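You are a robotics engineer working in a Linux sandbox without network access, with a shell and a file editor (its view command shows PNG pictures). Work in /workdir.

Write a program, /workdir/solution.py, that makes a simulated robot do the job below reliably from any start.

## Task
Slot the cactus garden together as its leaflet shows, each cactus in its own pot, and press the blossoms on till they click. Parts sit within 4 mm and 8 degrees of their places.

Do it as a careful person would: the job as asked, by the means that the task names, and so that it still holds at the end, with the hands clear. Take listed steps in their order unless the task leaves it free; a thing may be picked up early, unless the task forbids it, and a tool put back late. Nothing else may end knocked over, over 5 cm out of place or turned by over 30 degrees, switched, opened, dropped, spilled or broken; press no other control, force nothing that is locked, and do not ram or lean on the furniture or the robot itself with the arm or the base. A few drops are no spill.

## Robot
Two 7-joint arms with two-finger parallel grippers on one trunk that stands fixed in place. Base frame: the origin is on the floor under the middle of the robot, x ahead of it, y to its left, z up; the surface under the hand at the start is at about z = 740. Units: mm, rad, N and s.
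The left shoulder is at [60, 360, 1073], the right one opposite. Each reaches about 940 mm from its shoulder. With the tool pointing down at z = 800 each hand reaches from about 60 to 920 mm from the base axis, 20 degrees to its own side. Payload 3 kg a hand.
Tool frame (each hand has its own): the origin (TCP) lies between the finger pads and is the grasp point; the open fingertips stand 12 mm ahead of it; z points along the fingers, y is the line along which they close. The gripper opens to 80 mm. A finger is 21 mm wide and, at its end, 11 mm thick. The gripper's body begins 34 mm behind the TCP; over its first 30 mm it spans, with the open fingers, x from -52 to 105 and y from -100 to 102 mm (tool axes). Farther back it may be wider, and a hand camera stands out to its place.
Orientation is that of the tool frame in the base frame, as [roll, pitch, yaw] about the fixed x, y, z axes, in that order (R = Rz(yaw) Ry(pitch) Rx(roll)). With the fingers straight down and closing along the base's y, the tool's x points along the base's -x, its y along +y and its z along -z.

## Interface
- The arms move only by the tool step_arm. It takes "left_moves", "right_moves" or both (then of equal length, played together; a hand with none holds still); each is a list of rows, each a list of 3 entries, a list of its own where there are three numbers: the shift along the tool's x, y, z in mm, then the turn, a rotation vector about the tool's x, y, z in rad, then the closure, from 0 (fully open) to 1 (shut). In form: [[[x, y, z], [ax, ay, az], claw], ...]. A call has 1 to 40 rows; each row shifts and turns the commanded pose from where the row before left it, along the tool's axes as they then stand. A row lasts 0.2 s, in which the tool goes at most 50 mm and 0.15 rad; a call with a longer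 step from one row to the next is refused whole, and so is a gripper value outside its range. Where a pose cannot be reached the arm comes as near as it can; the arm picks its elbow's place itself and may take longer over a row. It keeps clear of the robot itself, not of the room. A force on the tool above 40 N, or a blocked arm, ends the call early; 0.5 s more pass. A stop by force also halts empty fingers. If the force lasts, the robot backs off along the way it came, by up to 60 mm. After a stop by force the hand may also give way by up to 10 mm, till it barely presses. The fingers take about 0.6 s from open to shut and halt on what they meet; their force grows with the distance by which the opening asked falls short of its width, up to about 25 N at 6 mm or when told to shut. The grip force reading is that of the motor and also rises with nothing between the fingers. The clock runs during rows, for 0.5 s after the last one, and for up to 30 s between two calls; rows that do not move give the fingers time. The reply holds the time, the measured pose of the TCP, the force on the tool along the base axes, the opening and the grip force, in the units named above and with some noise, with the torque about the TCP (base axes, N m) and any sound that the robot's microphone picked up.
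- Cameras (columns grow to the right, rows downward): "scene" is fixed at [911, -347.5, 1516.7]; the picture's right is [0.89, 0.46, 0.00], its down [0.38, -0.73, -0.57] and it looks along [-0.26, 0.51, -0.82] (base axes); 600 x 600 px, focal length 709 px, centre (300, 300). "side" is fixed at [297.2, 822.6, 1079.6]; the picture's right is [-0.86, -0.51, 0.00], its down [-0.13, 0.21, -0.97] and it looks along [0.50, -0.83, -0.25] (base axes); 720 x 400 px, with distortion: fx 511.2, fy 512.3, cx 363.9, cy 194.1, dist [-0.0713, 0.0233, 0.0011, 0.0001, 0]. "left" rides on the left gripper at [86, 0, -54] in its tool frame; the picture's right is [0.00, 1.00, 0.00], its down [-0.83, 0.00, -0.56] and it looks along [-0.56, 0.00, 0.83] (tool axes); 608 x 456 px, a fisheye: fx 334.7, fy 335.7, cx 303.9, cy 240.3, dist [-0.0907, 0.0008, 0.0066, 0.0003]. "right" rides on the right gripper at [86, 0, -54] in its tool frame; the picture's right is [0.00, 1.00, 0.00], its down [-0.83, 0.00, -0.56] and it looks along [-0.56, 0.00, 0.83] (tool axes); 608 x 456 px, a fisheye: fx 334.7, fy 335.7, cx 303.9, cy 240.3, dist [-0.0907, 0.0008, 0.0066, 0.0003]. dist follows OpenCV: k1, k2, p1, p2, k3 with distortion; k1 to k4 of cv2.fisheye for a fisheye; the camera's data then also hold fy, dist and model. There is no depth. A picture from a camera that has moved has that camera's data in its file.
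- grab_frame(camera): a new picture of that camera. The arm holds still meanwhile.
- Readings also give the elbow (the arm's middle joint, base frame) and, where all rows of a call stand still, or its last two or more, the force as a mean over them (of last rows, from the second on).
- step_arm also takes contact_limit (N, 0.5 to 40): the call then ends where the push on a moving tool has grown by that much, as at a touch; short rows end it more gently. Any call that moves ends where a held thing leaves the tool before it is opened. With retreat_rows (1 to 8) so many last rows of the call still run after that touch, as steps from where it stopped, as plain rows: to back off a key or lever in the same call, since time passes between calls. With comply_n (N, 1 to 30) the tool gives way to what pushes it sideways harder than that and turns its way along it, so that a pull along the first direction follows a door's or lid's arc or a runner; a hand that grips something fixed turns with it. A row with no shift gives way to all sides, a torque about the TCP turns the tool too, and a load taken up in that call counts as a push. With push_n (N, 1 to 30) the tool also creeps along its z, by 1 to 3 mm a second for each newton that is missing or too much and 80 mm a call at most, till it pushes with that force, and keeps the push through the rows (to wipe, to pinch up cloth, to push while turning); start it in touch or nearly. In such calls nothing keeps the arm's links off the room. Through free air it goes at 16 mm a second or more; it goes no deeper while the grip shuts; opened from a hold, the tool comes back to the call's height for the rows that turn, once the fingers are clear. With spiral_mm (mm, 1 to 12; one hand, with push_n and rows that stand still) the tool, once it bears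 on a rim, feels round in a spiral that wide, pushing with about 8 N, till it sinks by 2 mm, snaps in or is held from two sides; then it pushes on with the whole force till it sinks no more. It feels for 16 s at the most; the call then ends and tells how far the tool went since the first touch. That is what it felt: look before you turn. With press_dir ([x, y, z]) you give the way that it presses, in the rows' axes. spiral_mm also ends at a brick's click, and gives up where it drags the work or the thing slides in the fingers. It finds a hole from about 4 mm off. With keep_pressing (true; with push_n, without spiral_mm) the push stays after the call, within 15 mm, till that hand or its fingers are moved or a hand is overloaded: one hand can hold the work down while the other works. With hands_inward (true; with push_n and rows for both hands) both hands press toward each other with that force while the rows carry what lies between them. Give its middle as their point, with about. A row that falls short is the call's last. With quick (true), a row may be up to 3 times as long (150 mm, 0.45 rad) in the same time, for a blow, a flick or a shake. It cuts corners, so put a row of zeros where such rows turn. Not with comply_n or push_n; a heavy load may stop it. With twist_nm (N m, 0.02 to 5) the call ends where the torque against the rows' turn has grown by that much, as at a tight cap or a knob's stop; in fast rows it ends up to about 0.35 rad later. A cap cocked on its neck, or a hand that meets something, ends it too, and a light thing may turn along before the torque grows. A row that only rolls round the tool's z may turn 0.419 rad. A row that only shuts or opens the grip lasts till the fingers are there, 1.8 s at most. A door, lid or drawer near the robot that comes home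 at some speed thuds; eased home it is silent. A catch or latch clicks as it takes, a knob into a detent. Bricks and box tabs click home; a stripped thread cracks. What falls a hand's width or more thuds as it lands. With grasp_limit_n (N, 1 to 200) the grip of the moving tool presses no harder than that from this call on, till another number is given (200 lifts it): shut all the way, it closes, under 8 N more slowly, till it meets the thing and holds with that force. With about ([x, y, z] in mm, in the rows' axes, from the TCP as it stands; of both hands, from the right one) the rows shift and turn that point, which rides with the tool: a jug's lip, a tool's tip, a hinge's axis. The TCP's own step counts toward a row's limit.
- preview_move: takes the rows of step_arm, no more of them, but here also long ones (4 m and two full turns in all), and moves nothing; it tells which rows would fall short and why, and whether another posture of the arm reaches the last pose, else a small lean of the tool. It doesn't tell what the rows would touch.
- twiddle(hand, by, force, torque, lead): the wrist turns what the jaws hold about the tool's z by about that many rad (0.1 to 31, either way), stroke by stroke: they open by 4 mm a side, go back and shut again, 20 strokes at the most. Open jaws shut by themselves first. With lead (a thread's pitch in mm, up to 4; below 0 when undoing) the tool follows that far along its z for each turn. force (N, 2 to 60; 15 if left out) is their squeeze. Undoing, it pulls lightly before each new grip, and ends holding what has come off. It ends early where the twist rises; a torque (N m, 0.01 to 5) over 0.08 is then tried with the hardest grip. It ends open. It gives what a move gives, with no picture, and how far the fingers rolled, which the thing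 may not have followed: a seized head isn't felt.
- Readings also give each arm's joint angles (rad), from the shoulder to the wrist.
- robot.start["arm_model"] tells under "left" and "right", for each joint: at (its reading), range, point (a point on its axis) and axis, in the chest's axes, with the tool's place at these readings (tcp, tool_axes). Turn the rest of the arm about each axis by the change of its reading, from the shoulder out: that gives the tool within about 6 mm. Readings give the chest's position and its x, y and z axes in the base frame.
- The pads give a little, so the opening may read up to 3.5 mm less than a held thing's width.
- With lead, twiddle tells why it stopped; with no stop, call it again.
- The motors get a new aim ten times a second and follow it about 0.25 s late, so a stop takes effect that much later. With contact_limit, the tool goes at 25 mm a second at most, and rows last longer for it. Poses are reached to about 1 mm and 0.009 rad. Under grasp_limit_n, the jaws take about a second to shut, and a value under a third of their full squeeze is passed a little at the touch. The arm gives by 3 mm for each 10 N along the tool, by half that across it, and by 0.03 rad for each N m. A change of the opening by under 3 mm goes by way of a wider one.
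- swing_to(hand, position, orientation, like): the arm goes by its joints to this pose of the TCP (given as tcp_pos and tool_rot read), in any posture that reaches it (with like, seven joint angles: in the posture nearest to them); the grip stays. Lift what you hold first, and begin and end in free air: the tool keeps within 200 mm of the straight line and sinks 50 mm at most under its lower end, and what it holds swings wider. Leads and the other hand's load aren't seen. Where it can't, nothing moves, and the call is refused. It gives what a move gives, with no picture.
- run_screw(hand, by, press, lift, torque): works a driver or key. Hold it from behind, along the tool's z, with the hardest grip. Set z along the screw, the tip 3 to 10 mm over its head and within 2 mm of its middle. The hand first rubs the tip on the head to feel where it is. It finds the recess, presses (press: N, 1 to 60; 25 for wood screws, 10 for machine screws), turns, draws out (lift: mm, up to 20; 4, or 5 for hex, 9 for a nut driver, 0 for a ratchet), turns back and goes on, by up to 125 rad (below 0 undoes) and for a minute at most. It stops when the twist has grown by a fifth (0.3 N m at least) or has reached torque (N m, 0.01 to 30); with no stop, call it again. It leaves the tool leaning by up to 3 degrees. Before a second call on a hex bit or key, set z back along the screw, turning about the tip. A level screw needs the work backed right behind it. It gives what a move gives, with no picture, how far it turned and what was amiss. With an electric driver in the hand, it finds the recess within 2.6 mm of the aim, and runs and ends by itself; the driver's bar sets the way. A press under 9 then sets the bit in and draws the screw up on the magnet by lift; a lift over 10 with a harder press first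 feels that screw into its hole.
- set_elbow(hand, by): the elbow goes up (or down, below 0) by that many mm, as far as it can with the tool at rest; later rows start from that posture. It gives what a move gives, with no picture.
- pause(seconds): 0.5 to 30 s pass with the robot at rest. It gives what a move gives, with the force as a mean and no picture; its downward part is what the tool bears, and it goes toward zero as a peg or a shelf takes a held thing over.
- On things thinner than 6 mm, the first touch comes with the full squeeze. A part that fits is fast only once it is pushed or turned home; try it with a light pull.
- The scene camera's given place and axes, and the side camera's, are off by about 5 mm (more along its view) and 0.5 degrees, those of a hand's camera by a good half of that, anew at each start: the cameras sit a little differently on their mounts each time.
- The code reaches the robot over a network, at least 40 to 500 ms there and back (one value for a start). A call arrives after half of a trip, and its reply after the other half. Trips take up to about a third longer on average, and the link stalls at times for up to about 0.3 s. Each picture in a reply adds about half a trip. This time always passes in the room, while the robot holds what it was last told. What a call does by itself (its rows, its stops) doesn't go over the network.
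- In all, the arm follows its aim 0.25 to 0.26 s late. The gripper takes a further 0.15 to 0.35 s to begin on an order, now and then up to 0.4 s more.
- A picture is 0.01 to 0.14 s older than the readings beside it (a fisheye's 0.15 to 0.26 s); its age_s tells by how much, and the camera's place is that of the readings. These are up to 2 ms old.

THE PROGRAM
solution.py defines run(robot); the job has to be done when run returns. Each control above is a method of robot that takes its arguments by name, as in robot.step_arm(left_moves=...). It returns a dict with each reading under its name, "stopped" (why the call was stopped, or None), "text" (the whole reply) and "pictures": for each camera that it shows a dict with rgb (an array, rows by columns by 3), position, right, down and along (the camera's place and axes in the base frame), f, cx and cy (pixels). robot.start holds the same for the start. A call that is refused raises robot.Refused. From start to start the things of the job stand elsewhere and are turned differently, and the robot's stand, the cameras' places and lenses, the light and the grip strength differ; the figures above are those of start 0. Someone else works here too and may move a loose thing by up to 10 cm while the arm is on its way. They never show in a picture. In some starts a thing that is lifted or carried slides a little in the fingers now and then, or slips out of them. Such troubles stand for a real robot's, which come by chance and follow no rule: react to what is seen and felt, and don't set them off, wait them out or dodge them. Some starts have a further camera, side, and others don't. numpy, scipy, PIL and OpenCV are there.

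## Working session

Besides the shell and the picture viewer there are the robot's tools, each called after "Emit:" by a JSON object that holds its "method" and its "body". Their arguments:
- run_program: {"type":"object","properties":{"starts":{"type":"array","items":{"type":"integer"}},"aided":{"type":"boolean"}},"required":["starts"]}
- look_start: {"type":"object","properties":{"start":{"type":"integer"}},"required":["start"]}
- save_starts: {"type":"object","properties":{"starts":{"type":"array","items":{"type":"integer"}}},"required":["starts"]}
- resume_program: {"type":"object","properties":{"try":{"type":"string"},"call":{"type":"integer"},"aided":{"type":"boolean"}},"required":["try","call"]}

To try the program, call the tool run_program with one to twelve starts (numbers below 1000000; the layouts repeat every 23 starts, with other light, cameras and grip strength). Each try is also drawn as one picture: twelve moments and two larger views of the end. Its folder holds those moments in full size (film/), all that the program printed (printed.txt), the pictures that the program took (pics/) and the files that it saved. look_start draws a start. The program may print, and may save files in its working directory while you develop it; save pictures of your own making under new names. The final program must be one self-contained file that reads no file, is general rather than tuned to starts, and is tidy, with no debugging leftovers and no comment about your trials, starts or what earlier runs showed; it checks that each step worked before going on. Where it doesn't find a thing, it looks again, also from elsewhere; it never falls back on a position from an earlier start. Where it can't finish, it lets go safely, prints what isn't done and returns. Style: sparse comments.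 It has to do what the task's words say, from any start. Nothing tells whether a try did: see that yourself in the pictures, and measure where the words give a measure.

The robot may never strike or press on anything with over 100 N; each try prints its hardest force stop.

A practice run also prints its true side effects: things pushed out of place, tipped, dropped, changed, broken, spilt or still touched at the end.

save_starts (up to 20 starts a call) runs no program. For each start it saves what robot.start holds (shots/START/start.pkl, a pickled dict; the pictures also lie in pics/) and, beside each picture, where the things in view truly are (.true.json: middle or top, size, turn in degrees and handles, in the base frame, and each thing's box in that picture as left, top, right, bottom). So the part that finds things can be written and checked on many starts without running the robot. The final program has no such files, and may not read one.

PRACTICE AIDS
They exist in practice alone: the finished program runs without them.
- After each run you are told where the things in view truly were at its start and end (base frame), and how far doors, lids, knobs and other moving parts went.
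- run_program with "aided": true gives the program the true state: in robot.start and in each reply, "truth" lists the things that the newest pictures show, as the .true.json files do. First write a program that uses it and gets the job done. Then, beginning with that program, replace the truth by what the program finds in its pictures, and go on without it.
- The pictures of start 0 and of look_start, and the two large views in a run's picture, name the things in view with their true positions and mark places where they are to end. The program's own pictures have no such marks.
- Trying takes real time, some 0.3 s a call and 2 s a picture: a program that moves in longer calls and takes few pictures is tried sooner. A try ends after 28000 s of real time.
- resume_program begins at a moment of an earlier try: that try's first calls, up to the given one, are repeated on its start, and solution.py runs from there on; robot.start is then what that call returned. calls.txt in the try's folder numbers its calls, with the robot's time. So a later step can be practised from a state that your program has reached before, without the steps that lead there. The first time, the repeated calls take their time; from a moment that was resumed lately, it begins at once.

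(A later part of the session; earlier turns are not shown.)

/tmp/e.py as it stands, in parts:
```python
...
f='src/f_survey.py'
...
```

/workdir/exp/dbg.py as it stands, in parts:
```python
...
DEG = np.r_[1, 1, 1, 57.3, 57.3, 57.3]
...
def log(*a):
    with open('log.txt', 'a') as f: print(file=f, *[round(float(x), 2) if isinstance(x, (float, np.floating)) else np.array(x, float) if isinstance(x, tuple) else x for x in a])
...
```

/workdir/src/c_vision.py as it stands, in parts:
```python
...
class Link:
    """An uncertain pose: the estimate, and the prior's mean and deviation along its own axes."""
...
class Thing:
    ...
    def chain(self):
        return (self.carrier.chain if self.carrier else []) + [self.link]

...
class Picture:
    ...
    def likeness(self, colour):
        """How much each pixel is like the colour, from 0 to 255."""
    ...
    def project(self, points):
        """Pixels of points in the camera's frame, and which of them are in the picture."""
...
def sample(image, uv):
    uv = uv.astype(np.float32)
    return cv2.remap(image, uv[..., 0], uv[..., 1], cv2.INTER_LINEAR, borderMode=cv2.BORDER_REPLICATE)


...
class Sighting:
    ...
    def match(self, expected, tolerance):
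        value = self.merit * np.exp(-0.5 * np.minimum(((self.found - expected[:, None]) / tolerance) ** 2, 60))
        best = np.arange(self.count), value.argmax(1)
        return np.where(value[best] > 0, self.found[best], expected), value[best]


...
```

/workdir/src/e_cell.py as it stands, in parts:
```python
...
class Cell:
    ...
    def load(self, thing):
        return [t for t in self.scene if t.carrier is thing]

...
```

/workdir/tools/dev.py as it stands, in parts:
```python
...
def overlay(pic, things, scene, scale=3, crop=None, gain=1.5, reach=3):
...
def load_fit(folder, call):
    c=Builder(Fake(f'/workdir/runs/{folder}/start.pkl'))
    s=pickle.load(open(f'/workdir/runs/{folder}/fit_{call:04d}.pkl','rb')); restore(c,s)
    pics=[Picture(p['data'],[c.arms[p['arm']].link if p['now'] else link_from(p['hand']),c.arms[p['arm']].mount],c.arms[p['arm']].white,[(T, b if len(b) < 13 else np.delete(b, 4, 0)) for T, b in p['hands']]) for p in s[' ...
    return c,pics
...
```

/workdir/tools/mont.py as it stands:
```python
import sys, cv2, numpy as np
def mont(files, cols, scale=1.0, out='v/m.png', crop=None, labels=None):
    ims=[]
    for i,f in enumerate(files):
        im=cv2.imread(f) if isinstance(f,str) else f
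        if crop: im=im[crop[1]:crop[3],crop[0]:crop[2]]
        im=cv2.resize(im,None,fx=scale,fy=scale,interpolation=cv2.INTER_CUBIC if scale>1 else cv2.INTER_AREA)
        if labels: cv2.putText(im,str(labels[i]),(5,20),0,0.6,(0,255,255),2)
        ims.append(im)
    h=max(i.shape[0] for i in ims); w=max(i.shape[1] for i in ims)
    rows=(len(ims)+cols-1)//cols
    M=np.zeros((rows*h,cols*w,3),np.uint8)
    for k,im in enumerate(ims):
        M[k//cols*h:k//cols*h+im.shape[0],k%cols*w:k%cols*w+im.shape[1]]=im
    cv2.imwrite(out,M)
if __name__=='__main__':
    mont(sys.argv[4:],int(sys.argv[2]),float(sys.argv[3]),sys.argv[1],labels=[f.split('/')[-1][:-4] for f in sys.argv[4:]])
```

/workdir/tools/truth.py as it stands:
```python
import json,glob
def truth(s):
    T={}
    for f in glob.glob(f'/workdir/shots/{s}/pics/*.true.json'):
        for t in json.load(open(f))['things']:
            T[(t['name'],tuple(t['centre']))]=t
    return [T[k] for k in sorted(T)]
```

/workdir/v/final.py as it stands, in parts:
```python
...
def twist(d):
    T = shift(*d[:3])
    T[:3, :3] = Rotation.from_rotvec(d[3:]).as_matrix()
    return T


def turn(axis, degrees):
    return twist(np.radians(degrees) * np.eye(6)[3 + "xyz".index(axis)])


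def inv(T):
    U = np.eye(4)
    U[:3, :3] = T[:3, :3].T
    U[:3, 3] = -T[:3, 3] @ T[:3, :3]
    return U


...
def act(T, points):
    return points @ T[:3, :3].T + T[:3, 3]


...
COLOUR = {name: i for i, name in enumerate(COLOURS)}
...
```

View /workdir/runs/041_start118/film.png

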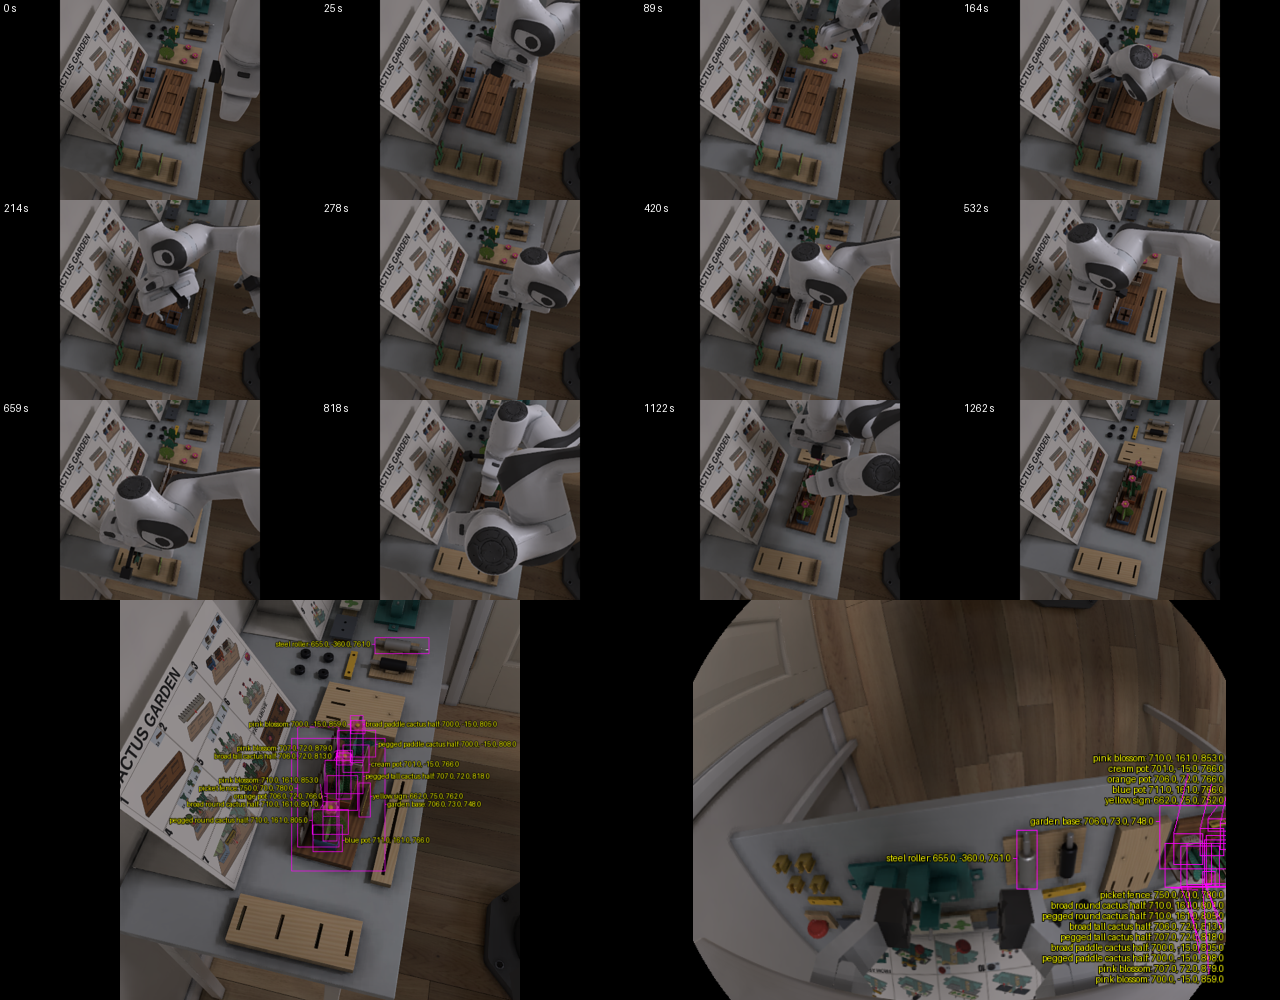

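```bash
cd /workdir && ls runs | grep -E "^03[2-9]" | tr '\n' ' '; echo; for d in runs/039_start* runs/036_start*; do [ -f $d/log.txt ] || continue; echo "== $d"; awk '/^blossom [0-9] [lr]/{p=1} /^sign/{p=0} p' $d/log.txt | grep -E "^blossom|in hand|width|placed|slip|insert" | cut -c1-150; done | head -150
```

```text
032_start25 032_start27 032_start29 032_start31 032_start33 032_start34 033_start27 033_start31 034_start27 034_start31 035_start27 035_start35 035_start36 035_start39 035_start40 035_start41 035_start42 035_start43 036_start39 036_start40 036_start41 036_start42 036_start43 036_start45 037_start100 037_start101 037_start102 037_start103 037_start104 037_start105 038_start102 038_start104 038_start105 039_start53 039_start56 039_start58 039_start61 
== runs/039_start53
blossom 0 r w22 t1 y90 e0/0 r3,7 s57,17 c8 
 width 23.7 22 [0.5, -0.1, 0.1]
 in hand 23.7 [ 0.37 -0.01  1.64  0.75  0.22  0.72] [0.42 0.42 0.42 0.42 0.41]
blossom 0 r w24 t0 y-149 e0/0 r30,5 s57,18 c3 HELD
 slip [ 0.71  0.13 -0.69 -0.4   0.74  0.41] off [ 2.35 -3.17 33.78  0.89  1.03 -0.62] True
 slip [ 0.54  0.14 -0.57 -0.48  0.64  0.47] off [ 0.23  0.7  13.04 -0.45  0.36  0.09] True
 insert [0. 0.] 1.93 True heard: snap
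 placed [-0.    0.04  0.09 -0.03  1.18 -0.17]
blossom 2 r w22 t0 y90 e0/0 r3,10 s49,52 c6 
 width 23.3 22 [0.2, 0.9, -0.3]
 in hand 23.3 [-0.77 -0.35  1.89  0.76 -0.53  0.62] [0.43 0.43 0.43 0.42 0.42]
blossom 2 r w24 t0 y90 e0/0 r30,9 s47,52 c1 HELD
 slip [-0.29  0.01  0.18  0.21  0.91 -0.32] off [-0.05  0.12 32.33 -0.5   0.19  0.06] True
 slip [ 0.44 -0.01 -0.3  -0.1  -0.61  0.18] off [-0.31 -0.1  13.    1.33 -1.47 -0.42] True
 insert [0. 0.] 0.67 True heard: snap
 placed [-0.02 -0.13  0.02  0.09 -0.61 -0.09]
blossom 1 r w22 t0 y91 e0/0 r3,10 s58,40 c6 
 width 23.7 22 [0.2, 0.5, 0.4]
 in hand 23.7 [ 0.03  1.82  1.88 -0.68 -0.15 -0.21] [0.46 0.46 0.46 0.45 0.44]
blossom 1 r w24 t0 y91 e0/0 r30,9 s56,39 c0 HELD
 slip [ 0.48 -0.   -0.33 -0.13 -0.02 -0.07] off [-0.42  1.01 32.75 -0.06 -0.2  -0.1 ] True
 slip [-0.83 -0.04  0.57  0.39 -0.25 -0.05] off [ 0.07 -1.25 11.98 -1.36  0.21  0.14] True
 insert [0. 0.] 0.29 True heard: snap
 placed [-0.34  0.15 -0.24 -0.1   0.44 -0.18]
== runs/039_start56
blossom 0 r w22 t0 y-44 e0/0 r3,7 s54,37 c7 
 width 24.0 22 [-0.6, 0.3, 0.2]
 in hand 24.0 [ 0.62 -0.31  1.62  0.7   1.39  0.08] [0.33 0.33 0.33 0.33 0.33]
blossom 0 r w25 t1 y135 e0/0 r30,6 s60,36 c2 HELD
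 slip [ 0.08 -0.01 -0.12  0.26  0.44 -0.34] off [ 1.73 -0.54 32.2  -0.04  0.96  0.75] True
 slip [-0.8   0.01  0.47  0.65  0.45 -0.34] off [-0.62 -0.31 12.26  0.07  0.29  0.23] True
 insert [0. 0.] 0.59 True heard: snap
 placed [ 0.15 -0.5  -0.11 -0.    0.57 -0.12]
blossom 1 r w22 t0 y-45 e0/0 r3,10 s59,43 c7 
 width 22.1 22 [-0.5, 0.5, -0.7]
 in hand 22.1 [-0.17 -0.29  1.94 -0.79 -0.06 -1.73] [0.35 0.34 0.33 0.33 0.33]
blossom 1 r w23 t0 y-43 e0/0 r24,9 s59,44 c1 HELD
 slip [ 0.53  0.06 -0.46 -0.26  0.46 -0.04] off [ 0.1   0.73 32.81 -0.15 -0.42 -0.23] True
 slip [ 0.42  0.03 -0.39 -0.07  0.71 -0.03] off [ 1.15  0.36 11.88 -0.45  0.69 -0.02] True
 insert [0. 0.] 0.2 True heard: snap
 placed [ 0.42  0.33  0.01 -0.04  1.78  9.69]
blossom 2 r w22 t0 y134 e0/0 r3,10 s61,54 c6 
 width 23.6 22 [-0.6, -0.4, -0.2]
 in hand 23.6 [ 2.   -1.13  2.29 -0.18 -0.04 -0.66] [0.41 0.41 0.4  0.39 0.39]
blossom 2 r w24 t0 y135 e0/0 r30,9 s59,54 c1 HELD
 slip [ 0.17 -0.02  0.06 -0.53  0.42  0.14] off [ 0.85  0.08 32.55 -0.58  0.47 -0.38] True
 slip [ 0.27  0.08 -0.   -0.03 -1.1   0.13] off [-0.91  0.67 12.26  1.23  1.11  0.23] True
 insert [0. 0.] 0.8 True heard: snap
 placed [-0.13 -0.27 -0.08  0.07  0.63  0.25]
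== runs/039_start58
blossom 0 r w22 t8 y-149 e0/0 r2,6 s29,23 c13 
 width 23.6 22 [0.0, -0.8, 0.4]
 in hand 23.6 [-0.5   0.46  1.17 -0.21 -0.58  0.31] [0.38 0.38 0.38 0.38 0.38]
blossom 0 r w24 t8 y-150 e0/0 r30,5 s29,24 c3 HELD
 slip [ 0.54  0.03 -0.43  0.12  0.81 -0.08] off [-1.44 -0.04 33.79  0.15  0.14  0.46] True
 slip [ 0.69  0.07 -0.45  0.24  0.36 -0.12] off [-0.11  0.02 13.81 -0.19 -0.52 -0.08] True
 insert [0. 0.] 0.95 True heard: snap
 placed [-0.   -0.11  0.01  0.01 -1.67  0.13]
blossom 1 l w22 t0 y-90 e0/0 r3,10 s29,46 c6 
 width 23.4 22 [0.8, 0.9, 0.2]
 in hand 23.4 [ 1.55 -0.98  0.99  1.05  0.68  0.6 ] [0.33 0.33 0.33 0.32 0.32]
blossom 1 l w24 t1 y-90 e0/0 r30,10 s32,46 c0 HELD
 slip [-0.05  0.01  0.13 -0.18 -1.43  0.04] off [ 0.34  0.58 31.9   0.48  1.64  0.  ] True
 slip [-0.5   0.01  0.42  0.4  -0.3  -0.13] off [ 0.16  0.48 13.11  0.29 -0.85  0.01] True
 insert [0. 0.] -0.51 True heard: snap
 placed [ 0.32 -0.18 -0.22  0.02  0.74 -0.23]
blossom 2 r w22 t0 y89 e0/0 r3,10 s60,49 c7 
 width 23.6 22 [-0.6, 0.4, -0.2]
 in hand 23.6 [ 2.    1.04  1.06  0.31  0.59 -0.01] [0.44 0.44 0.44 0.43 0.43]
blossom 2 r w24 t0 y89 e0/0 r27,10 s58,48 c0 HELD
 slip [-0.77 -0.12  0.64 -0.3  -1.74 -0.13] off [-1.12 -1.48 31.58 -0.87  1.97 -0.12] True
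 slip [-0.36 -0.06  0.32  0.07 -1.33 -0.04] off [ 0.48  0.06 13.25  0.2   0.07 -0.25] True
 insert [0. 0.] -0.14 True heard: snap
 placed [-0.24 -0.1   0.03 -0.01  0.86  0.04]
== runs/039_start61
blossom 0 r w22 t0 y93 e0/0 r3,7 s56,22 c7 
 width 21.9 22 [0.6, 0.7, -0.5]
 in hand 22.3 [ 0.63 -0.24  0.66  1.07  1.02 -0.33] [0.27 0.27 0.26 0.26 0.25]
blossom 0 r w23 t2 y-146 e0/0 r30,6 s62,25 c2 HELD
 slip [ 0.1  -0.01 -1.86  0.33  0.76  0.07] off [ 0.8   0.02 34.7  -0.14 -0.18  0.2 ] True
 slip [-0.26 -0.03 -1.63  0.28  0.28  0.3 ] off [ 0.1   0.71 12.57 -0.24  0.51 -0.41] True
 insert [0. 0.] -0.25 True heard: snap
 placed [ 0.15 -0.04  0.08 -0.06  1.68 -3.33]
blossom 1 r w22 t0 y93 e0/0 r3,10 s56,40 c6 
 width 24.0 22 [-0.2, -1.4, -0.2]
 in hand 24.0 [ 0.19  2.07  2.99 -1.34 -0.4   0.18] [0.38 0.38 0.38 0.36 0.36]
blossom 1 r w25 t1 y93 e0/0 r27,9 s62,40 c1 HELD
 slip [-0.52  0.01  0.39  0.18 -0.54 -0.25] off [ 0.83  0.35 31.08 -0.56  0.19  0.18] True
 slip [-1.66  0.05  1.37 -0.07  2.96  0.19] off [ 0.37 -0.52 12.34  2.25 -0.2  -0.17] True
 insert [0. 0.] 0.01 True heard: snap
 placed [-0.    0.73 -0.23  0.03 -0.42 -0.48]
blossom 2 r w22 t0 y92 e0/0 r3,10 s61,52 c6 
 width 23.7 22 [-0.4, -0.4, 0.7]
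 in hand 23.7 [-0.47 -0.12  1.19  0.32 -0.68 -0.23] [0.34 0.34 0.34 0.34 0.34]
blossom 2 r w24 t0 y92 e0/0 r30,10 s60,51 c0 HELD
 slip [ 0.17 -0.1  -0.01  0.24 -0.51 -0.01] off [ 0.13  1.63 32.94 -0.21 -1.22  0.04] True
 slip [-0.86 -0.09  1.11  0.57  1.59  0.06] off [ 0.85  0.12 12.   -1.19  1.29 -0.03] True
 insert [0. 0.] 0.67 True heard: snap
 placed [-0.5   0.01 -0.13 -0.01  0.39 -0.38]
== runs/036_start39
blossom 0 l w22 t8 y-89 e0/0 r2,7 s15,59 c15 
 width 23.9 22 [0.5 0.3 0.1]
 in hand 23.9 [-0.22  0.36  2.18  1.34 -0.49 -4.71] [0.37 0.35 0.35 0.35 0.35]
blossom 0 l w24 t7 y-144 e0/0 r13,5 s18,52 c2 HELD
 slip [ 0.99  0.05 -0.88  0.96  0.66 -0.19] off [-2.74 -1.85 34.07 -0.33 -2.3   0.01] True
 slip [ 0.55  0.09 -0.52  0.6   0.21  0.09] off [ 0.54  0.06 12.24  0.82  0.02 -0.19] True
 insert [0. 0.] 0.95 True heard: snap
 placed [ 0.04 -0.43  0.02 -0.01 -0.16  1.1 ]
blossom 1 r w22 t0 y88 e0/0 r3,10 s58,23 c7 
 width 23.6 22 [-1.  -0.2 -0.9]
 in hand 23.6 [ 0.42 -0.66  1.55  0.93  0.91  0.03] [0.45 0.45 0.45 0.45 0.45]
blossom 1 r w24 t1 y-151 e0/0 r30,9 s64,25 c0 HELD
 slip [ 1.28  0.21 -0.98  0.42  0.91  0.04] off [ 1.96 -0.57 34.73 -0.38 -1.23 -0.39] True
 slip [ 0.76  0.09 -0.67  0.28  0.87  0.07] off [-0.49  0.32 12.64  0.06  0.47  0.02] True
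 insert [0. 0.] 8.96 True 
 insert [1.3 0. ] 2.86 True heard: snap
 placed [ 0.06  0.09  0.09 -0.08  0.64  0.22]
blossom 2 r w22 t0 y90 e0/0 r3,10 s60,42 c6 
 width 23.8 22 [ 1.2 -0.8 -0.9]
 in hand 23.8 [-1.74 -0.53  0.92  0.39 -0.8  -0.1 ] [0.44 0.44 0.44 0.44 0.44]
blossom 2 r w24 t0 y90 e0/0 r30,10 s58,41 c0 HELD
 slip [-0.35  0.01  0.28  0.31 -1.43  0.26] off [-0.03 -0.39 31.98  0.59 -2.25 -0.19] True
 slip [-0.18 -0.04  0.19  0.33 -1.38 -0.25] off [-0.51  0.29 12.71  0.22  0.04  0.31] True
 insert [0. 0.] 1.3 True heard: snap
 placed [ 0.08  0.08  0.   -0.01 -0.39  0.18]
== runs/036_start40
blossom 0 l w22 t0 y-90 e0/0 r3,7 s27,62 c7 
 width 23.8 22 [-0.2  0.   0.1]
 in hand 23.8 [ 0.16  1.18  1.58 -1.56  0.47 -0.66] [0.38 0.38 0.37 0.37 0.37]
blossom 0 l w24 t2 y-89 e0/0 r28,6 s30,62 c2 HELD
 slip [-1.09  0.01  1.31  0.36  0.54 -0.31] off [-1.16  0.33 31.29 -0.73 -0.43 -0.02] True
 slip [-1.21 -0.02  1.37  0.57  1.34 -0.51] off [-0.42  0.52 12.92  0.37  0.27  0.19] True
 insert [0. 0.] 0.74 True heard: snap
 placed [ 0.1   0.67 -0.28  0.01  0.12  0.72]
blossom 1 l w22 t0 y-89 e0/0 r3,10 s29,52 c7 
 width 23.8 22 [-0.2  0.7 -0.8]
 in hand 23.8 [-0.25 -1.38  1.07  1.11 -0.31 -0.61] [0.36 0.36 0.36 0.36 0.36]
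blossom 1 l w24 t0 y-89 e0/0 r30,10 s32,52 c0 HELD
 slip [ 0.05 -0.02  0.09  0.22 -0.86 -0.18] off [ 0.45 -0.33 31.62  1.88 -0.   -0.17] True
 slip [ 0.45 -0.12 -0.19  0.27 -1.38 -0.32] off [-0.4  -0.63 14.05  0.71  0.08  0.12] True
 insert [0. 0.] 8.99 True 
 insert [1.3 0. ] 8.98 True 
 insert [-1.3  0. ] 9.08 True 
 insert [0.  1.3] 8.86 True 
 insert [ 0.  -1.3] 2.56 True heard: snap
 placed [-0.19 -0.6  -0.01  0.09  0.01  0.21]
blossom 2 NONE 
blossom 2 NONE 
blossom 2 NONE 
```

```bash
cd /workdir && for d in runs/0[23]*_start*; do [ -f $d/log.txt ] || continue; python3 - $d <<'EOF'
import sys,re
d=sys.argv[1]; cur=None; rec={}
for l in open(d+'/log.txt'):
    m=re.match(r'(blossom \d) ([lr]) w(\d+) t(\d+) y(-?\d+)',l)
    if m:
        if 'HELD' not in l: rec={'n':m[1],'plan':m[3]+' t'+m[4],'ins':0}
        cur=1; continue
    if re.match(r'(sign|pegged|broad|fence|\w+ pot) [lrN]',l): cur=None
    if not cur: continue
    if l.startswith(' width'): rec['w']=l.split()[1]
    if l.startswith(' in hand'): rec['ih']=l.split('[')[1].split(']')[0].split()[-1]; rec['w2']=l.split()[2]
    if l.startswith(' insert'): rec['ins']=rec.get('ins',0)+1
    if l.startswith(' placed'):
        rec['pl']=l.split('[')[1].split(']')[0].split()[-1]
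        print(d[5:],rec.get('n'),rec.get('plan'),'w',rec.get('w'),rec.get('w2'),'inhand',rec.get('ih'),'ins',rec['ins'],'placed',rec['pl'])
EOF
done > /tmp/bl.txt; wc -l /tmp/bl.txt; awk '{v=$NF; if (v<0) v=-v; if (v>2.5) print}' /tmp/bl.txt; echo; awk '$7<23' /tmp/bl.txt | head -50; grep "pink" runs/039_start56/moves.txt | tail -22
```

```text
120 /tmp/bl.txt
025_start10 blossom 1 22 t0 w 22.1 None inhand None ins 1 placed 8.24
025_start22 blossom 2 22 t0 w 22.2 None inhand None ins 1 placed -9.21
028_start3 blossom 0 22 t0 w 23.5 23.5 inhand 17.82 ins 1 placed -11.13
028_start4 blossom 1 22 t0 w 23.2 23.2 inhand -21.46 ins 1 placed 8.41
029_start18 blossom 0 22 t1 w 23.7 23.7 inhand 4.1 ins 1 placed -2.88
029_start20 blossom 0 22 t0 w 22.3 22.3 inhand -0.36 ins 1 placed -4.28
029_start20 blossom 1 22 t0 w 22.2 22.2 inhand -1.61 ins 1 placed -3.35
030_start23 blossom 1 22 t0 w 22.9 22.8 inhand -3.32 ins 1 placed 2.99
030_start26 blossom 0 25 t8 w 23.2 23.2 inhand 0.32 ins 1 placed -9.96
030_start37 blossom 2 22 t0 w 23.8 23.8 inhand 0.21 ins 2 placed -18.66
032_start25 blossom 1 22 t0 w 23.3 23.3 inhand -0.61 ins 1 placed 5.92
032_start33 blossom 0 22 t1 w 22.5 22.5 inhand -0.7 ins 2 placed 4.17
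036_start41 blossom 0 22 t0 w 22.9 22.9 inhand -2.67 ins 1 placed -17.51
036_start45 blossom 2 22 t0 w 22.2 22.2 inhand 0.31 ins 1 placed -4.94
038_start102 blossom 0 22 t0 w 22.2 22.2 inhand 0.05 ins 2 placed 7.7
039_start56 blossom 1 22 t0 w 22.1 22.1 inhand -1.73 ins 1 placed 9.69
039_start61 blossom 0 22 t0 w 21.9 22.3 inhand -0.33 ins 1 placed -3.33

025_start10 blossom 1 22 t0 w 22.1 None inhand None ins 1 placed 8.24
025_start22 blossom 1 22 t0 w 22.5 None inhand None ins 1 placed -1.1
025_start22 blossom 2 22 t0 w 22.2 None inhand None ins 1 placed -9.21
028_start3 blossom 2 22 t0 w 22.2 22.2 inhand -8.51 ins 3 placed 0.09
028_start4 blossom 2 22 t0 w 21.9 22.0 inhand -4.42 ins 1 placed -0.89
028_start6 blossom 2 22 t0 w 22.2 22.2 inhand 7.05 ins 1 placed 0.14
028_start8 blossom 1 22 t0 w 22.4 22.4 inhand 4.86 ins 1 placed 0.38
029_start13 blossom 0 22 t0 w 22.1 22.1 inhand 2.19 ins 1 placed 0.99
029_start2 blossom 2 22 t0 w 22.2 22.2 inhand -0.36 ins 1 placed -1.
029_start20 blossom 0 22 t0 w 22.3 22.3 inhand -0.36 ins 1 placed -4.28
029_start20 blossom 1 22 t0 w 22.2 22.2 inhand -1.61 ins 1 placed -3.35
030_start23 blossom 0 22 t0 w 22.8 22.8 inhand -1.24 ins 1 placed -0.62
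030_start23 blossom 1 22 t0 w 22.9 22.8 inhand -3.32 ins 1 placed 2.99
030_start24 blossom 0 22 t1 w 22.1 22.1 inhand -1.72 ins 3 placed -1.22
030_start26 blossom 1 22 t0 w 22.1 22.1 inhand -2.68 ins 1 placed -2.36
030_start30 blossom 0 22 t1 w 21.9 21.9 inhand -3.82 ins 1 placed -1.68
030_start37 blossom 0 22 t0 w 22.5 22.5 inhand 0.78 ins 1 placed 1.
032_start33 blossom 0 22 t1 w 22.5 22.5 inhand -0.7 ins 2 placed 4.17
034_start31 blossom 0 22 t0 w 22.5 22.5 inhand 0.48 ins 1 placed 0.8
035_start27 blossom 0 22 t52 w 21.9 21.9 inhand -1.38 ins 1 placed -1.5
036_start41 blossom 0 22 t0 w 22.9 22.9 inhand -2.67 ins 1 placed -17.51
036_start43 blossom 0 22 t1 w 22.4 22.4 inhand -0.34 ins 1 placed -2.41
036_start45 blossom 1 22 t0 w 22.2 22.2 inhand -1.81 ins 1 placed -1.22
036_start45 blossom 2 22 t0 w 22.2 22.2 inhand 0.31 ins 1 placed -4.94
038_start102 blossom 0 22 t0 w 22.2 22.2 inhand 0.05 ins 2 placed 7.7
038_start105 blossom 0 22 t0 w 22.5 22.5 inhand 1.93 ins 1 placed 0.75
039_start56 blossom 1 22 t0 w 22.1 22.1 inhand -1.73 ins 1 placed 9.69
039_start61 blossom 0 22 t0 w 21.9 22.3 inhand -0.33 ins 1 placed -3.33
54 pink blossom [667.0, -432.0, 769.0] yaw 45.0 tilt 0
411 pink blossom [722.0, -435.0, 794.0] yaw 45.0 tilt 0
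412 pink blossom [721.0, -434.0, 820.0] yaw 45.0 tilt 0
414 pink blossom [721.0, -434.0, 911.0] yaw 45.0 tilt 0
415 pink blossom [516.0, -155.0, 911.0] yaw 45.0 tilt 2
416 pink blossom [518.0, -155.0, 884.0] yaw 45.0 tilt 2
420 pink blossom [515.0, -155.0, 866.0] yaw 45.0 tilt 2
427 pink blossom [517.0, -154.0, 853.0] yaw 44.0 tilt 2
428 pink blossom [517.0, -157.0, 853.0] yaw 44.0 tilt 0
444 pink blossom [666.0, -378.0, 796.0] yaw 55.0 tilt 1
445 pink blossom [666.0, -377.0, 821.0] yaw 55.0 tilt 1
447 pink blossom [665.0, -377.0, 912.0] yaw 55.0 tilt 1
448 pink blossom [580.0, -221.0, 912.0] yaw -64.0 tilt 1
452 pink blossom [581.0, -220.0, 891.0] yaw -64.0 tilt 1
459 pink blossom [582.0, -223.0, 880.0] yaw -65.0 tilt 2
460 pink blossom [579.0, -220.0, 879.0] yaw -65.0 tilt 0
475 pink blossom [667.0, -432.0, 794.0] yaw 45.0 tilt 0
476 pink blossom [666.0, -433.0, 820.0] yaw 45.0 tilt 0
478 pink blossom [641.0, -278.0, 912.0] yaw -135.0 tilt 1
479 pink blossom [641.0, -278.0, 891.0] yaw -135.0 tilt 1
483 pink blossom [640.0, -279.0, 871.0] yaw -134.0 tilt 1
490 pink blossom [641.0, -280.0, 859.0] yaw -134.0 tilt 1
```

```bash
cd /workdir && export OMP_NUM_THREADS=1 OPENBLAS_NUM_THREADS=1 && cat > tools/byaw_data.py <<'EOF'
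exec(open('/workdir/tools/dev.py').read())
import re,os
out=[]
for d in sorted(glob.glob('/workdir/runs/0[23]*_start*')):
    if not os.path.exists(d+'/log.txt') or int(d.split('/')[-1][:3])<28: continue
    cur=None; hover=None
    for l in open(d+'/log.txt'):
        m=re.match(r'#(\d+) hover (blossom \d)',l)
        if m: hover=(int(m[1]),m[2])
        elif re.match(r'#\d+ hover',l): hover=None
        if l.startswith(' placed') and hover:
            pl=float(l.split('[')[1].split(']')[0].split()[-1])
            fits=sorted(int(f[-8:-4]) for f in glob.glob(d+'/fit_*.pkl'))
            before=[f for f in fits if f<=hover[0]]
            if before and hover[0]-before[-1]<5: out.append((d.split('/')[-1],before[-2:],hover[1],pl))
            hover=None
pickle.dump(out,open('/tmp/byaw.pkl','wb')); print(len(out)); print([o for o in out if abs(o[3])>3])
EOF
python3 tools/byaw_data.py; cat tools/show.py
```

```text
109
[('028_start3', [540, 544], 'blossom 0', -11.13), ('028_start4', [489, 493], 'blossom 1', 8.41), ('029_start20', [532, 536], 'blossom 0', -4.28), ('029_start20', [564, 568], 'blossom 1', -3.35), ('030_start26', [418, 422], 'blossom 0', -9.96), ('030_start37', [552, 556], 'blossom 2', -18.66), ('032_start25', [567, 571], 'blossom 1', 5.92), ('032_start33', [476, 480], 'blossom 0', 4.17), ('036_start41', [426, 430], 'blossom 0', -17.51), ('036_start45', [580, 584], 'blossom 2', -4.94), ('038_start102', [390, 394], 'blossom 0', 7.7), ('039_start56', [451, 455], 'blossom 1', 9.69), ('039_start61', [492, 496], 'blossom 0', -3.33)]
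exec(open('/workdir/tools/dev.py').read())
# show.py folder call names(comma) scale [crop radius]
c,pics=load_fit(sys.argv[1],int(sys.argv[2]))
things=[c.things[n] for n in sys.argv[3].split(',')]
sc=float(sys.argv[4]) if len(sys.argv)>4 else 1.5
ims=[]
for p in pics:
    crop=None
    if len(sys.argv)>5:
        r=int(sys.argv[5]); z=float(sys.argv[6]) if len(sys.argv)>6 else 10
        uv=p.project(act(inv(p.pose)@things[0].pose,np.array([[0,0,z]])))[0][0]
        crop=(max(0,uv[0]-r),max(0,uv[1]-r),max(0,uv[0]-r)+2*r,max(0,uv[1]-r)+2*r)
    ims.append(overlay(p,things,c.scene,sc,crop,gain=1.3))
mont(ims,2,1,'/workdir/v/a.png')
```

```bash
cd /workdir && export OMP_NUM_THREADS=1 OPENBLAS_NUM_THREADS=1 && cat > /tmp/t.py <<'EOF'
exec(open('/workdir/tools/dev.py').read())
ims=[]
for folder,call,name in [('039_start56',455,'blossom 1'),('036_start41',430,'blossom 0'),('038_start102',394,'blossom 0')]:
    c,pics=load_fit(folder,call); t=c.things[name]
    for p in pics:
        uv=p.project(act(inv(p.pose)@t.pose,np.array([[0,0,8]])))[0][0]; r=55 if p is pics[0] else 36
        crop=(max(0,uv[0]-r),max(0,uv[1]-r),max(0,uv[0]-r)+2*r,max(0,uv[1]-r)+2*r)
        for th in ([],[t]):
            ims.append(cv2.resize(overlay(p,th,c.scene,330/2/r,crop,gain=1.5),(330,330)))
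mont(ims,4,1,'/workdir/v/a.png')
EOF
python3 /tmp/t.py
```

```text
(no output)
```

View /workdir/v/a.png

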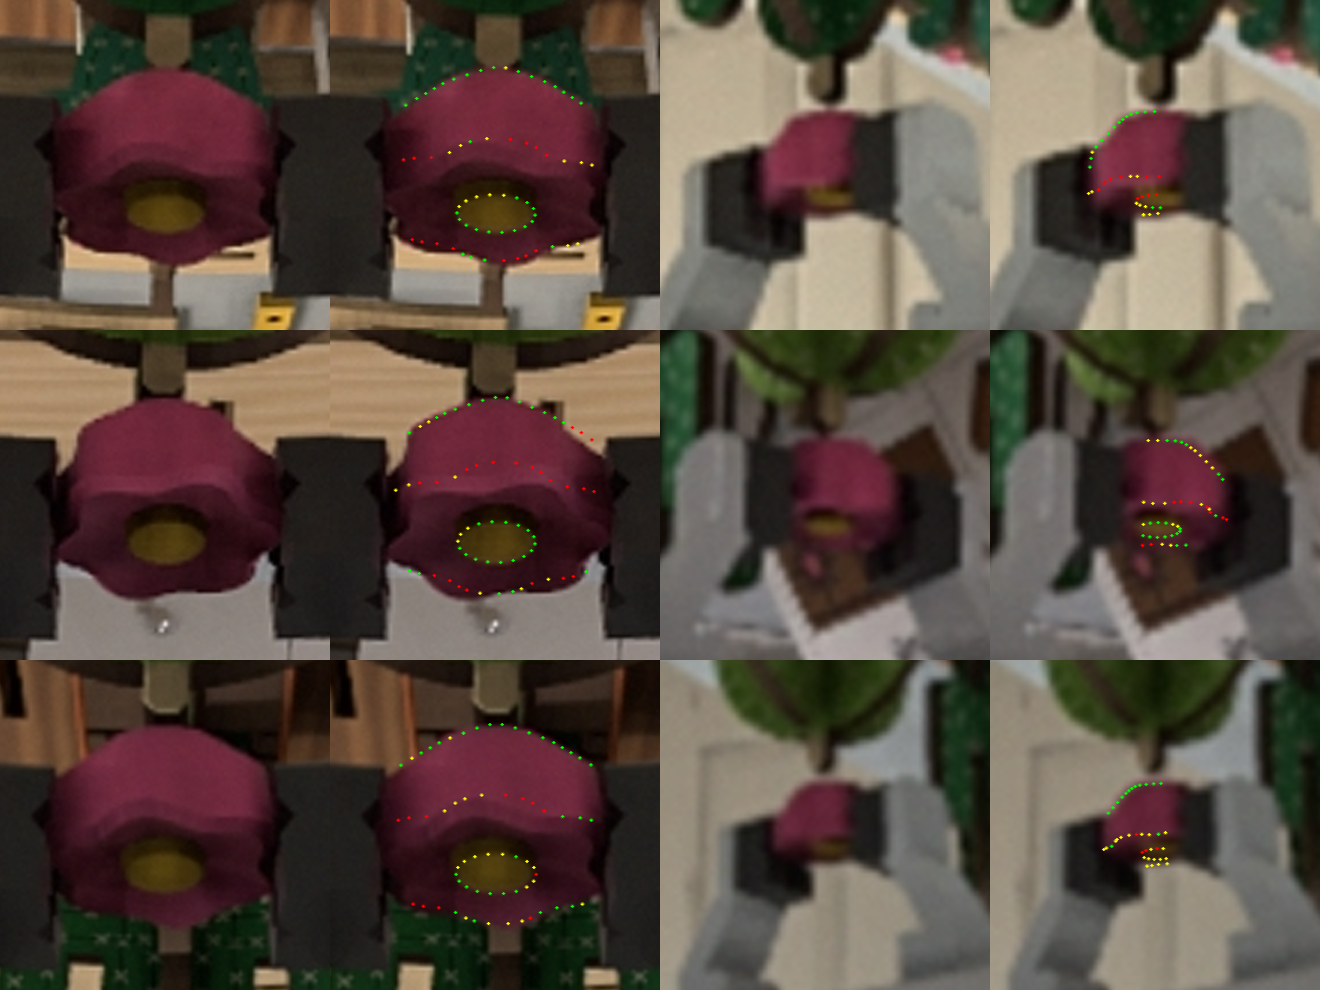

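```bash
cd /workdir && export OMP_NUM_THREADS=1 OPENBLAS_NUM_THREADS=1 && cat > tools/byaw_cache.py <<'EOF'
exec(open('/workdir/tools/dev.py').read())
data=pickle.load(open('/tmp/byaw.pkl','rb')); out=[]
for folder,calls,name,pl in data:
    try: c,pics=load_fit(folder,calls[-1])
    except Exception as e: print(folder,repr(e)[:80]); continue
    t=c.things[name]
    if t.carrier not in c.arms: print('not held',folder); continue
    p=[p for p in pics if p.chain[1] is t.carrier.mount][0]
    T=inv(p.pose)@t.pose
    out.append(dict(folder=folder,call=calls[-1],name=name,pl=pl,T=T@turn('z',pl),data=p.data,white=t.carrier.white,hand=inv(p.pose)@t.carrier.pose,width=t.carrier.width))
pickle.dump(out,open('/tmp/byaw2.pkl','wb')); print(len(out))
EOF
python3 tools/byaw_cache.py; cat > /tmp/t.py <<'EOF'
exec(open('/workdir/tools/dev.py').read())
D=pickle.load(open('/tmp/byaw2.pkl','rb'))
ims=[]
for d in D[::9][:12]:
    p=Picture(d['data'],[Link(np.eye(4),None)],d['white'],[])
    uv=p.project(act(d['T'],np.array([[0,0,8]])))[0][0]; r=48
    im=np.clip(d['data']['rgb'][int(uv[1]-r):int(uv[1]+r),int(uv[0]-r):int(uv[0]+r),::-1]*2.0,0,255).astype(np.uint8)
    im=cv2.resize(im,(330,330),interpolation=cv2.INTER_CUBIC)
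    cv2.putText(im,'%.0f w%.1f'%(d['pl'],d['width']),(5,20),0,0.6,(0,255,0),2)
    ims.append(im)
mont(ims,4,1,'/workdir/v/a.png')
EOF
python3 /tmp/t.py
```

```text
109
```

View /workdir/v/a.png

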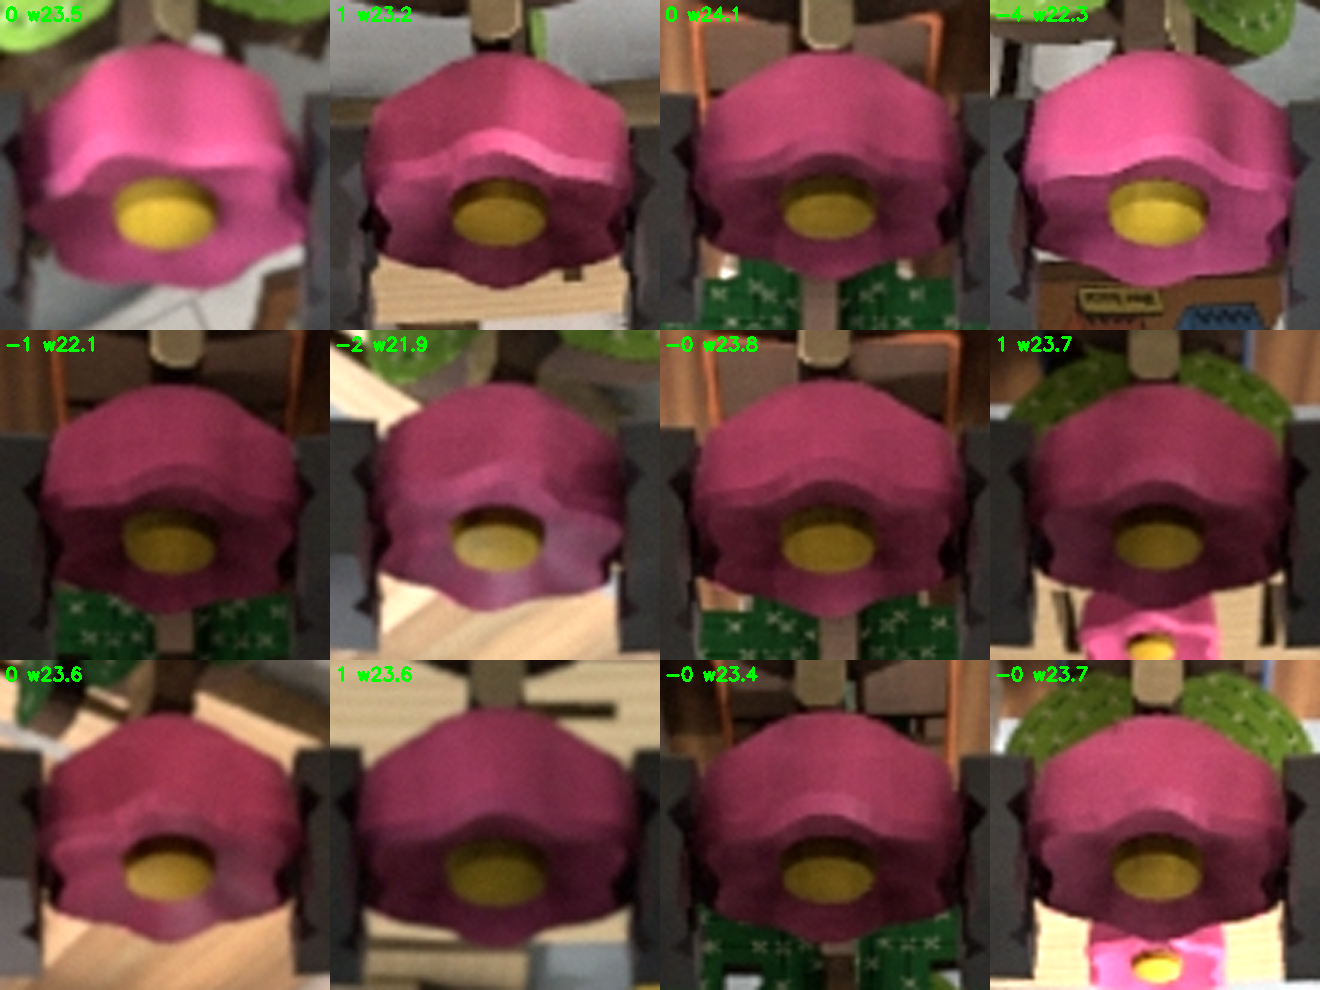

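```bash
cd /workdir && export OMP_NUM_THREADS=1 OPENBLAS_NUM_THREADS=1 && cat > /tmp/t.py <<'EOF'
exec(open('/workdir/tools/dev.py').read())
from scipy.optimize import least_squares
D=pickle.load(open('/tmp/byaw2.pkl','rb'))
TH=np.radians(np.arange(0,360,4))
def measure(d):
    p=Picture(d['data'],[Link(np.eye(4),None)],d['white'],[])
    c=p.project(act(d['T'],np.array([[0,0,8]])))[0][0]
    rgb=d['data']['rgb'].astype(np.float32)
    rr=np.arange(14,60,0.25)
    uv=c+rr[None,:,None]*np.c_[np.cos(TH),np.sin(TH)][:,None]
    prof=sample(rgb,uv); like=sample(p.likeness(COLOUR['pink']),uv)/255
    out=[]
    for pr,l in zip(prof,like):
        ins=np.flatnonzero(l>0.15)
        if not len(ins): out.append(np.nan); continue
        k=ins[0]
        while k<len(l)-1 and l[k]>0.1: k+=1
        if k>len(l)-12 or k<12: out.append(np.nan); continue
        g=np.linalg.norm(pr[k-8:k+12][4:]-pr[k-8:k+12][:-4],axis=1); j=g.argmax()
        out.append(rr[k-8+j+2] if g.max()>10 else np.nan)
    return p,c,np.array(out)
A=np.radians(np.arange(0,360,2.5))
def model(p,c,T,q):
    rings=[(q[0],0,q[7]),(q[1],q[2],q[8]),(q[3],q[4],q[9]),(q[5],q[6],q[10])]
    best=np.zeros(len(TH))
    full=[]
    for a,b in zip(rings,rings[1:]):
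        full+=[np.array(a)*(1-f)+f*np.array(b) for f in (0,0.5)]
    full.append(rings[-1])
    dirs=np.c_[np.cos(TH),np.sin(TH)]
    for r,z,k in full:
        rad=r*(1+k*np.cos(6*A)); P=np.c_[-rad*np.sin(A),rad*np.cos(A),0*A+z]
        uv=p.project(act(T,P))[0]-c
        a,b=uv,np.roll(uv,-1,0)
        ca=dirs[:,:1]*a[:,1]-dirs[:,1:]*a[:,0]; cb=dirs[:,:1]*b[:,1]-dirs[:,1:]*b[:,0]
        f=ca/np.where(ca==cb,1,ca-cb); ok=(ca*cb<=0)
        dist=(dirs@a.T)*(1-f)+(dirs@b.T)*f
        best=np.maximum(best,np.where(ok,dist,0).max(1))
    return best
S=[(d,)+measure(d) for d in D[::3]]
use=np.abs(np.sin(TH))>0.25
q=np.array([7.0,10.8,5,11.5,12,11,13.3,0.05,0.08,0.1,0.1])
X=np.zeros((len(S),6)); sig=np.r_[1,1,1,np.radians([1.5,1.5,6])]
def res(s,x,q):
    d,p,c,m=s; ok=use&~np.isnan(m)
    return (model(p,c,d['T']@twist(x),q)-m)[ok]
for it in range(5):
    for i,s in enumerate(S):
        X[i]=least_squares(lambda x:np.r_[res(s,x,q),0.4*x/sig],X[i],loss='cauchy',f_scale=0.5,x_scale=sig,max_nfev=8,diff_step=None).x
    q0=q.copy()
    r=least_squares(lambda q:np.r_[np.concatenate([res(s,x,q) for s,x in zip(S,X)]),(q-q0)/np.r_[np.ones(7),np.ones(4)*0.05]],q,loss='cauchy',f_scale=0.5,max_nfev=6); q=r.x
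    print(np.round(q,3),np.median(np.abs(r.fun)),X.mean(0)*DEG,X.std(0)*DEG,flush=True)
np.set_printoptions(precision=3); print(q)
ims=[]
for s,x in list(zip(S,X))[:12]:
    d,p,c,m=s; sc=330/96
    M=np.float32([[sc,0,165-c[0]*sc],[0,sc,165-c[1]*sc]])
    im=cv2.warpAffine(np.clip(d['data']['rgb'][:,:,::-1]*1.7,0,255).astype(np.uint8),M,(330,330),flags=cv2.INTER_CUBIC)
    for t,a,b in zip(TH,model(p,c,d['T']@twist(x),q),m):
        cv2.circle(im,(int(165+a*sc*np.cos(t)),int(165+a*sc*np.sin(t))),1,(0,255,0),-1)
    cv2.putText(im,'%.0f %.1f'%(d['pl'],x[5]*57.3),(5,20),0,0.6,(0,255,0),2); ims.append(im)
mont(ims,4,1,'/workdir/v/a.png')
EOF
time python3 /tmp/t.py
```

```text
[ 7.05 11.57  5.67  6.25 12.11 10.88 13.4   0.02  0.04  0.65  0.09] 0.38716304832369985 [ 0.64  0.17  2.28  0.15 -0.62 -0.53] [2.24 2.15 0.68 1.73 1.65 3.44]
[ 7.07 11.65  5.72  6.21 11.41 10.62 13.57  0.01  0.03  0.65  0.1 ] 0.35000444744958514 [ 0.51  0.18  2.22  0.2  -0.27 -0.94] [2.2  2.16 0.68 1.71 1.35 3.33]
[ 7.08 11.69  5.75  6.21 11.19 10.5  13.67  0.01  0.03  0.65  0.1 ] 0.31687370742344 [ 0.46  0.14  2.26  0.28 -0.29 -1.43] [2.3  2.13 0.75 1.47 1.62 5.11]
[ 7.09 11.72  5.76  6.18 11.18 10.42 13.73  0.01  0.03  0.66  0.1 ] 0.30918798287808613 [ 0.48  0.14  2.23  0.29 -0.33 -1.48] [2.27 2.11 0.74 1.35 1.64 5.22]
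[ 7.1  11.73  5.76  6.13 11.16 10.36 13.78  0.01  0.03  0.66  0.1 ] 0.30960061945052786 [ 0.49  0.14  2.2   0.27 -0.35 -1.41] [2.24 2.07 0.74 1.29 1.66 5.28]
[ 7.101 11.73   5.756  6.131 11.16  10.357 13.778  0.006  0.027  0.661  0.101]
real	2m6.050s
user	2m2.876s
sys	0m0.884s
```

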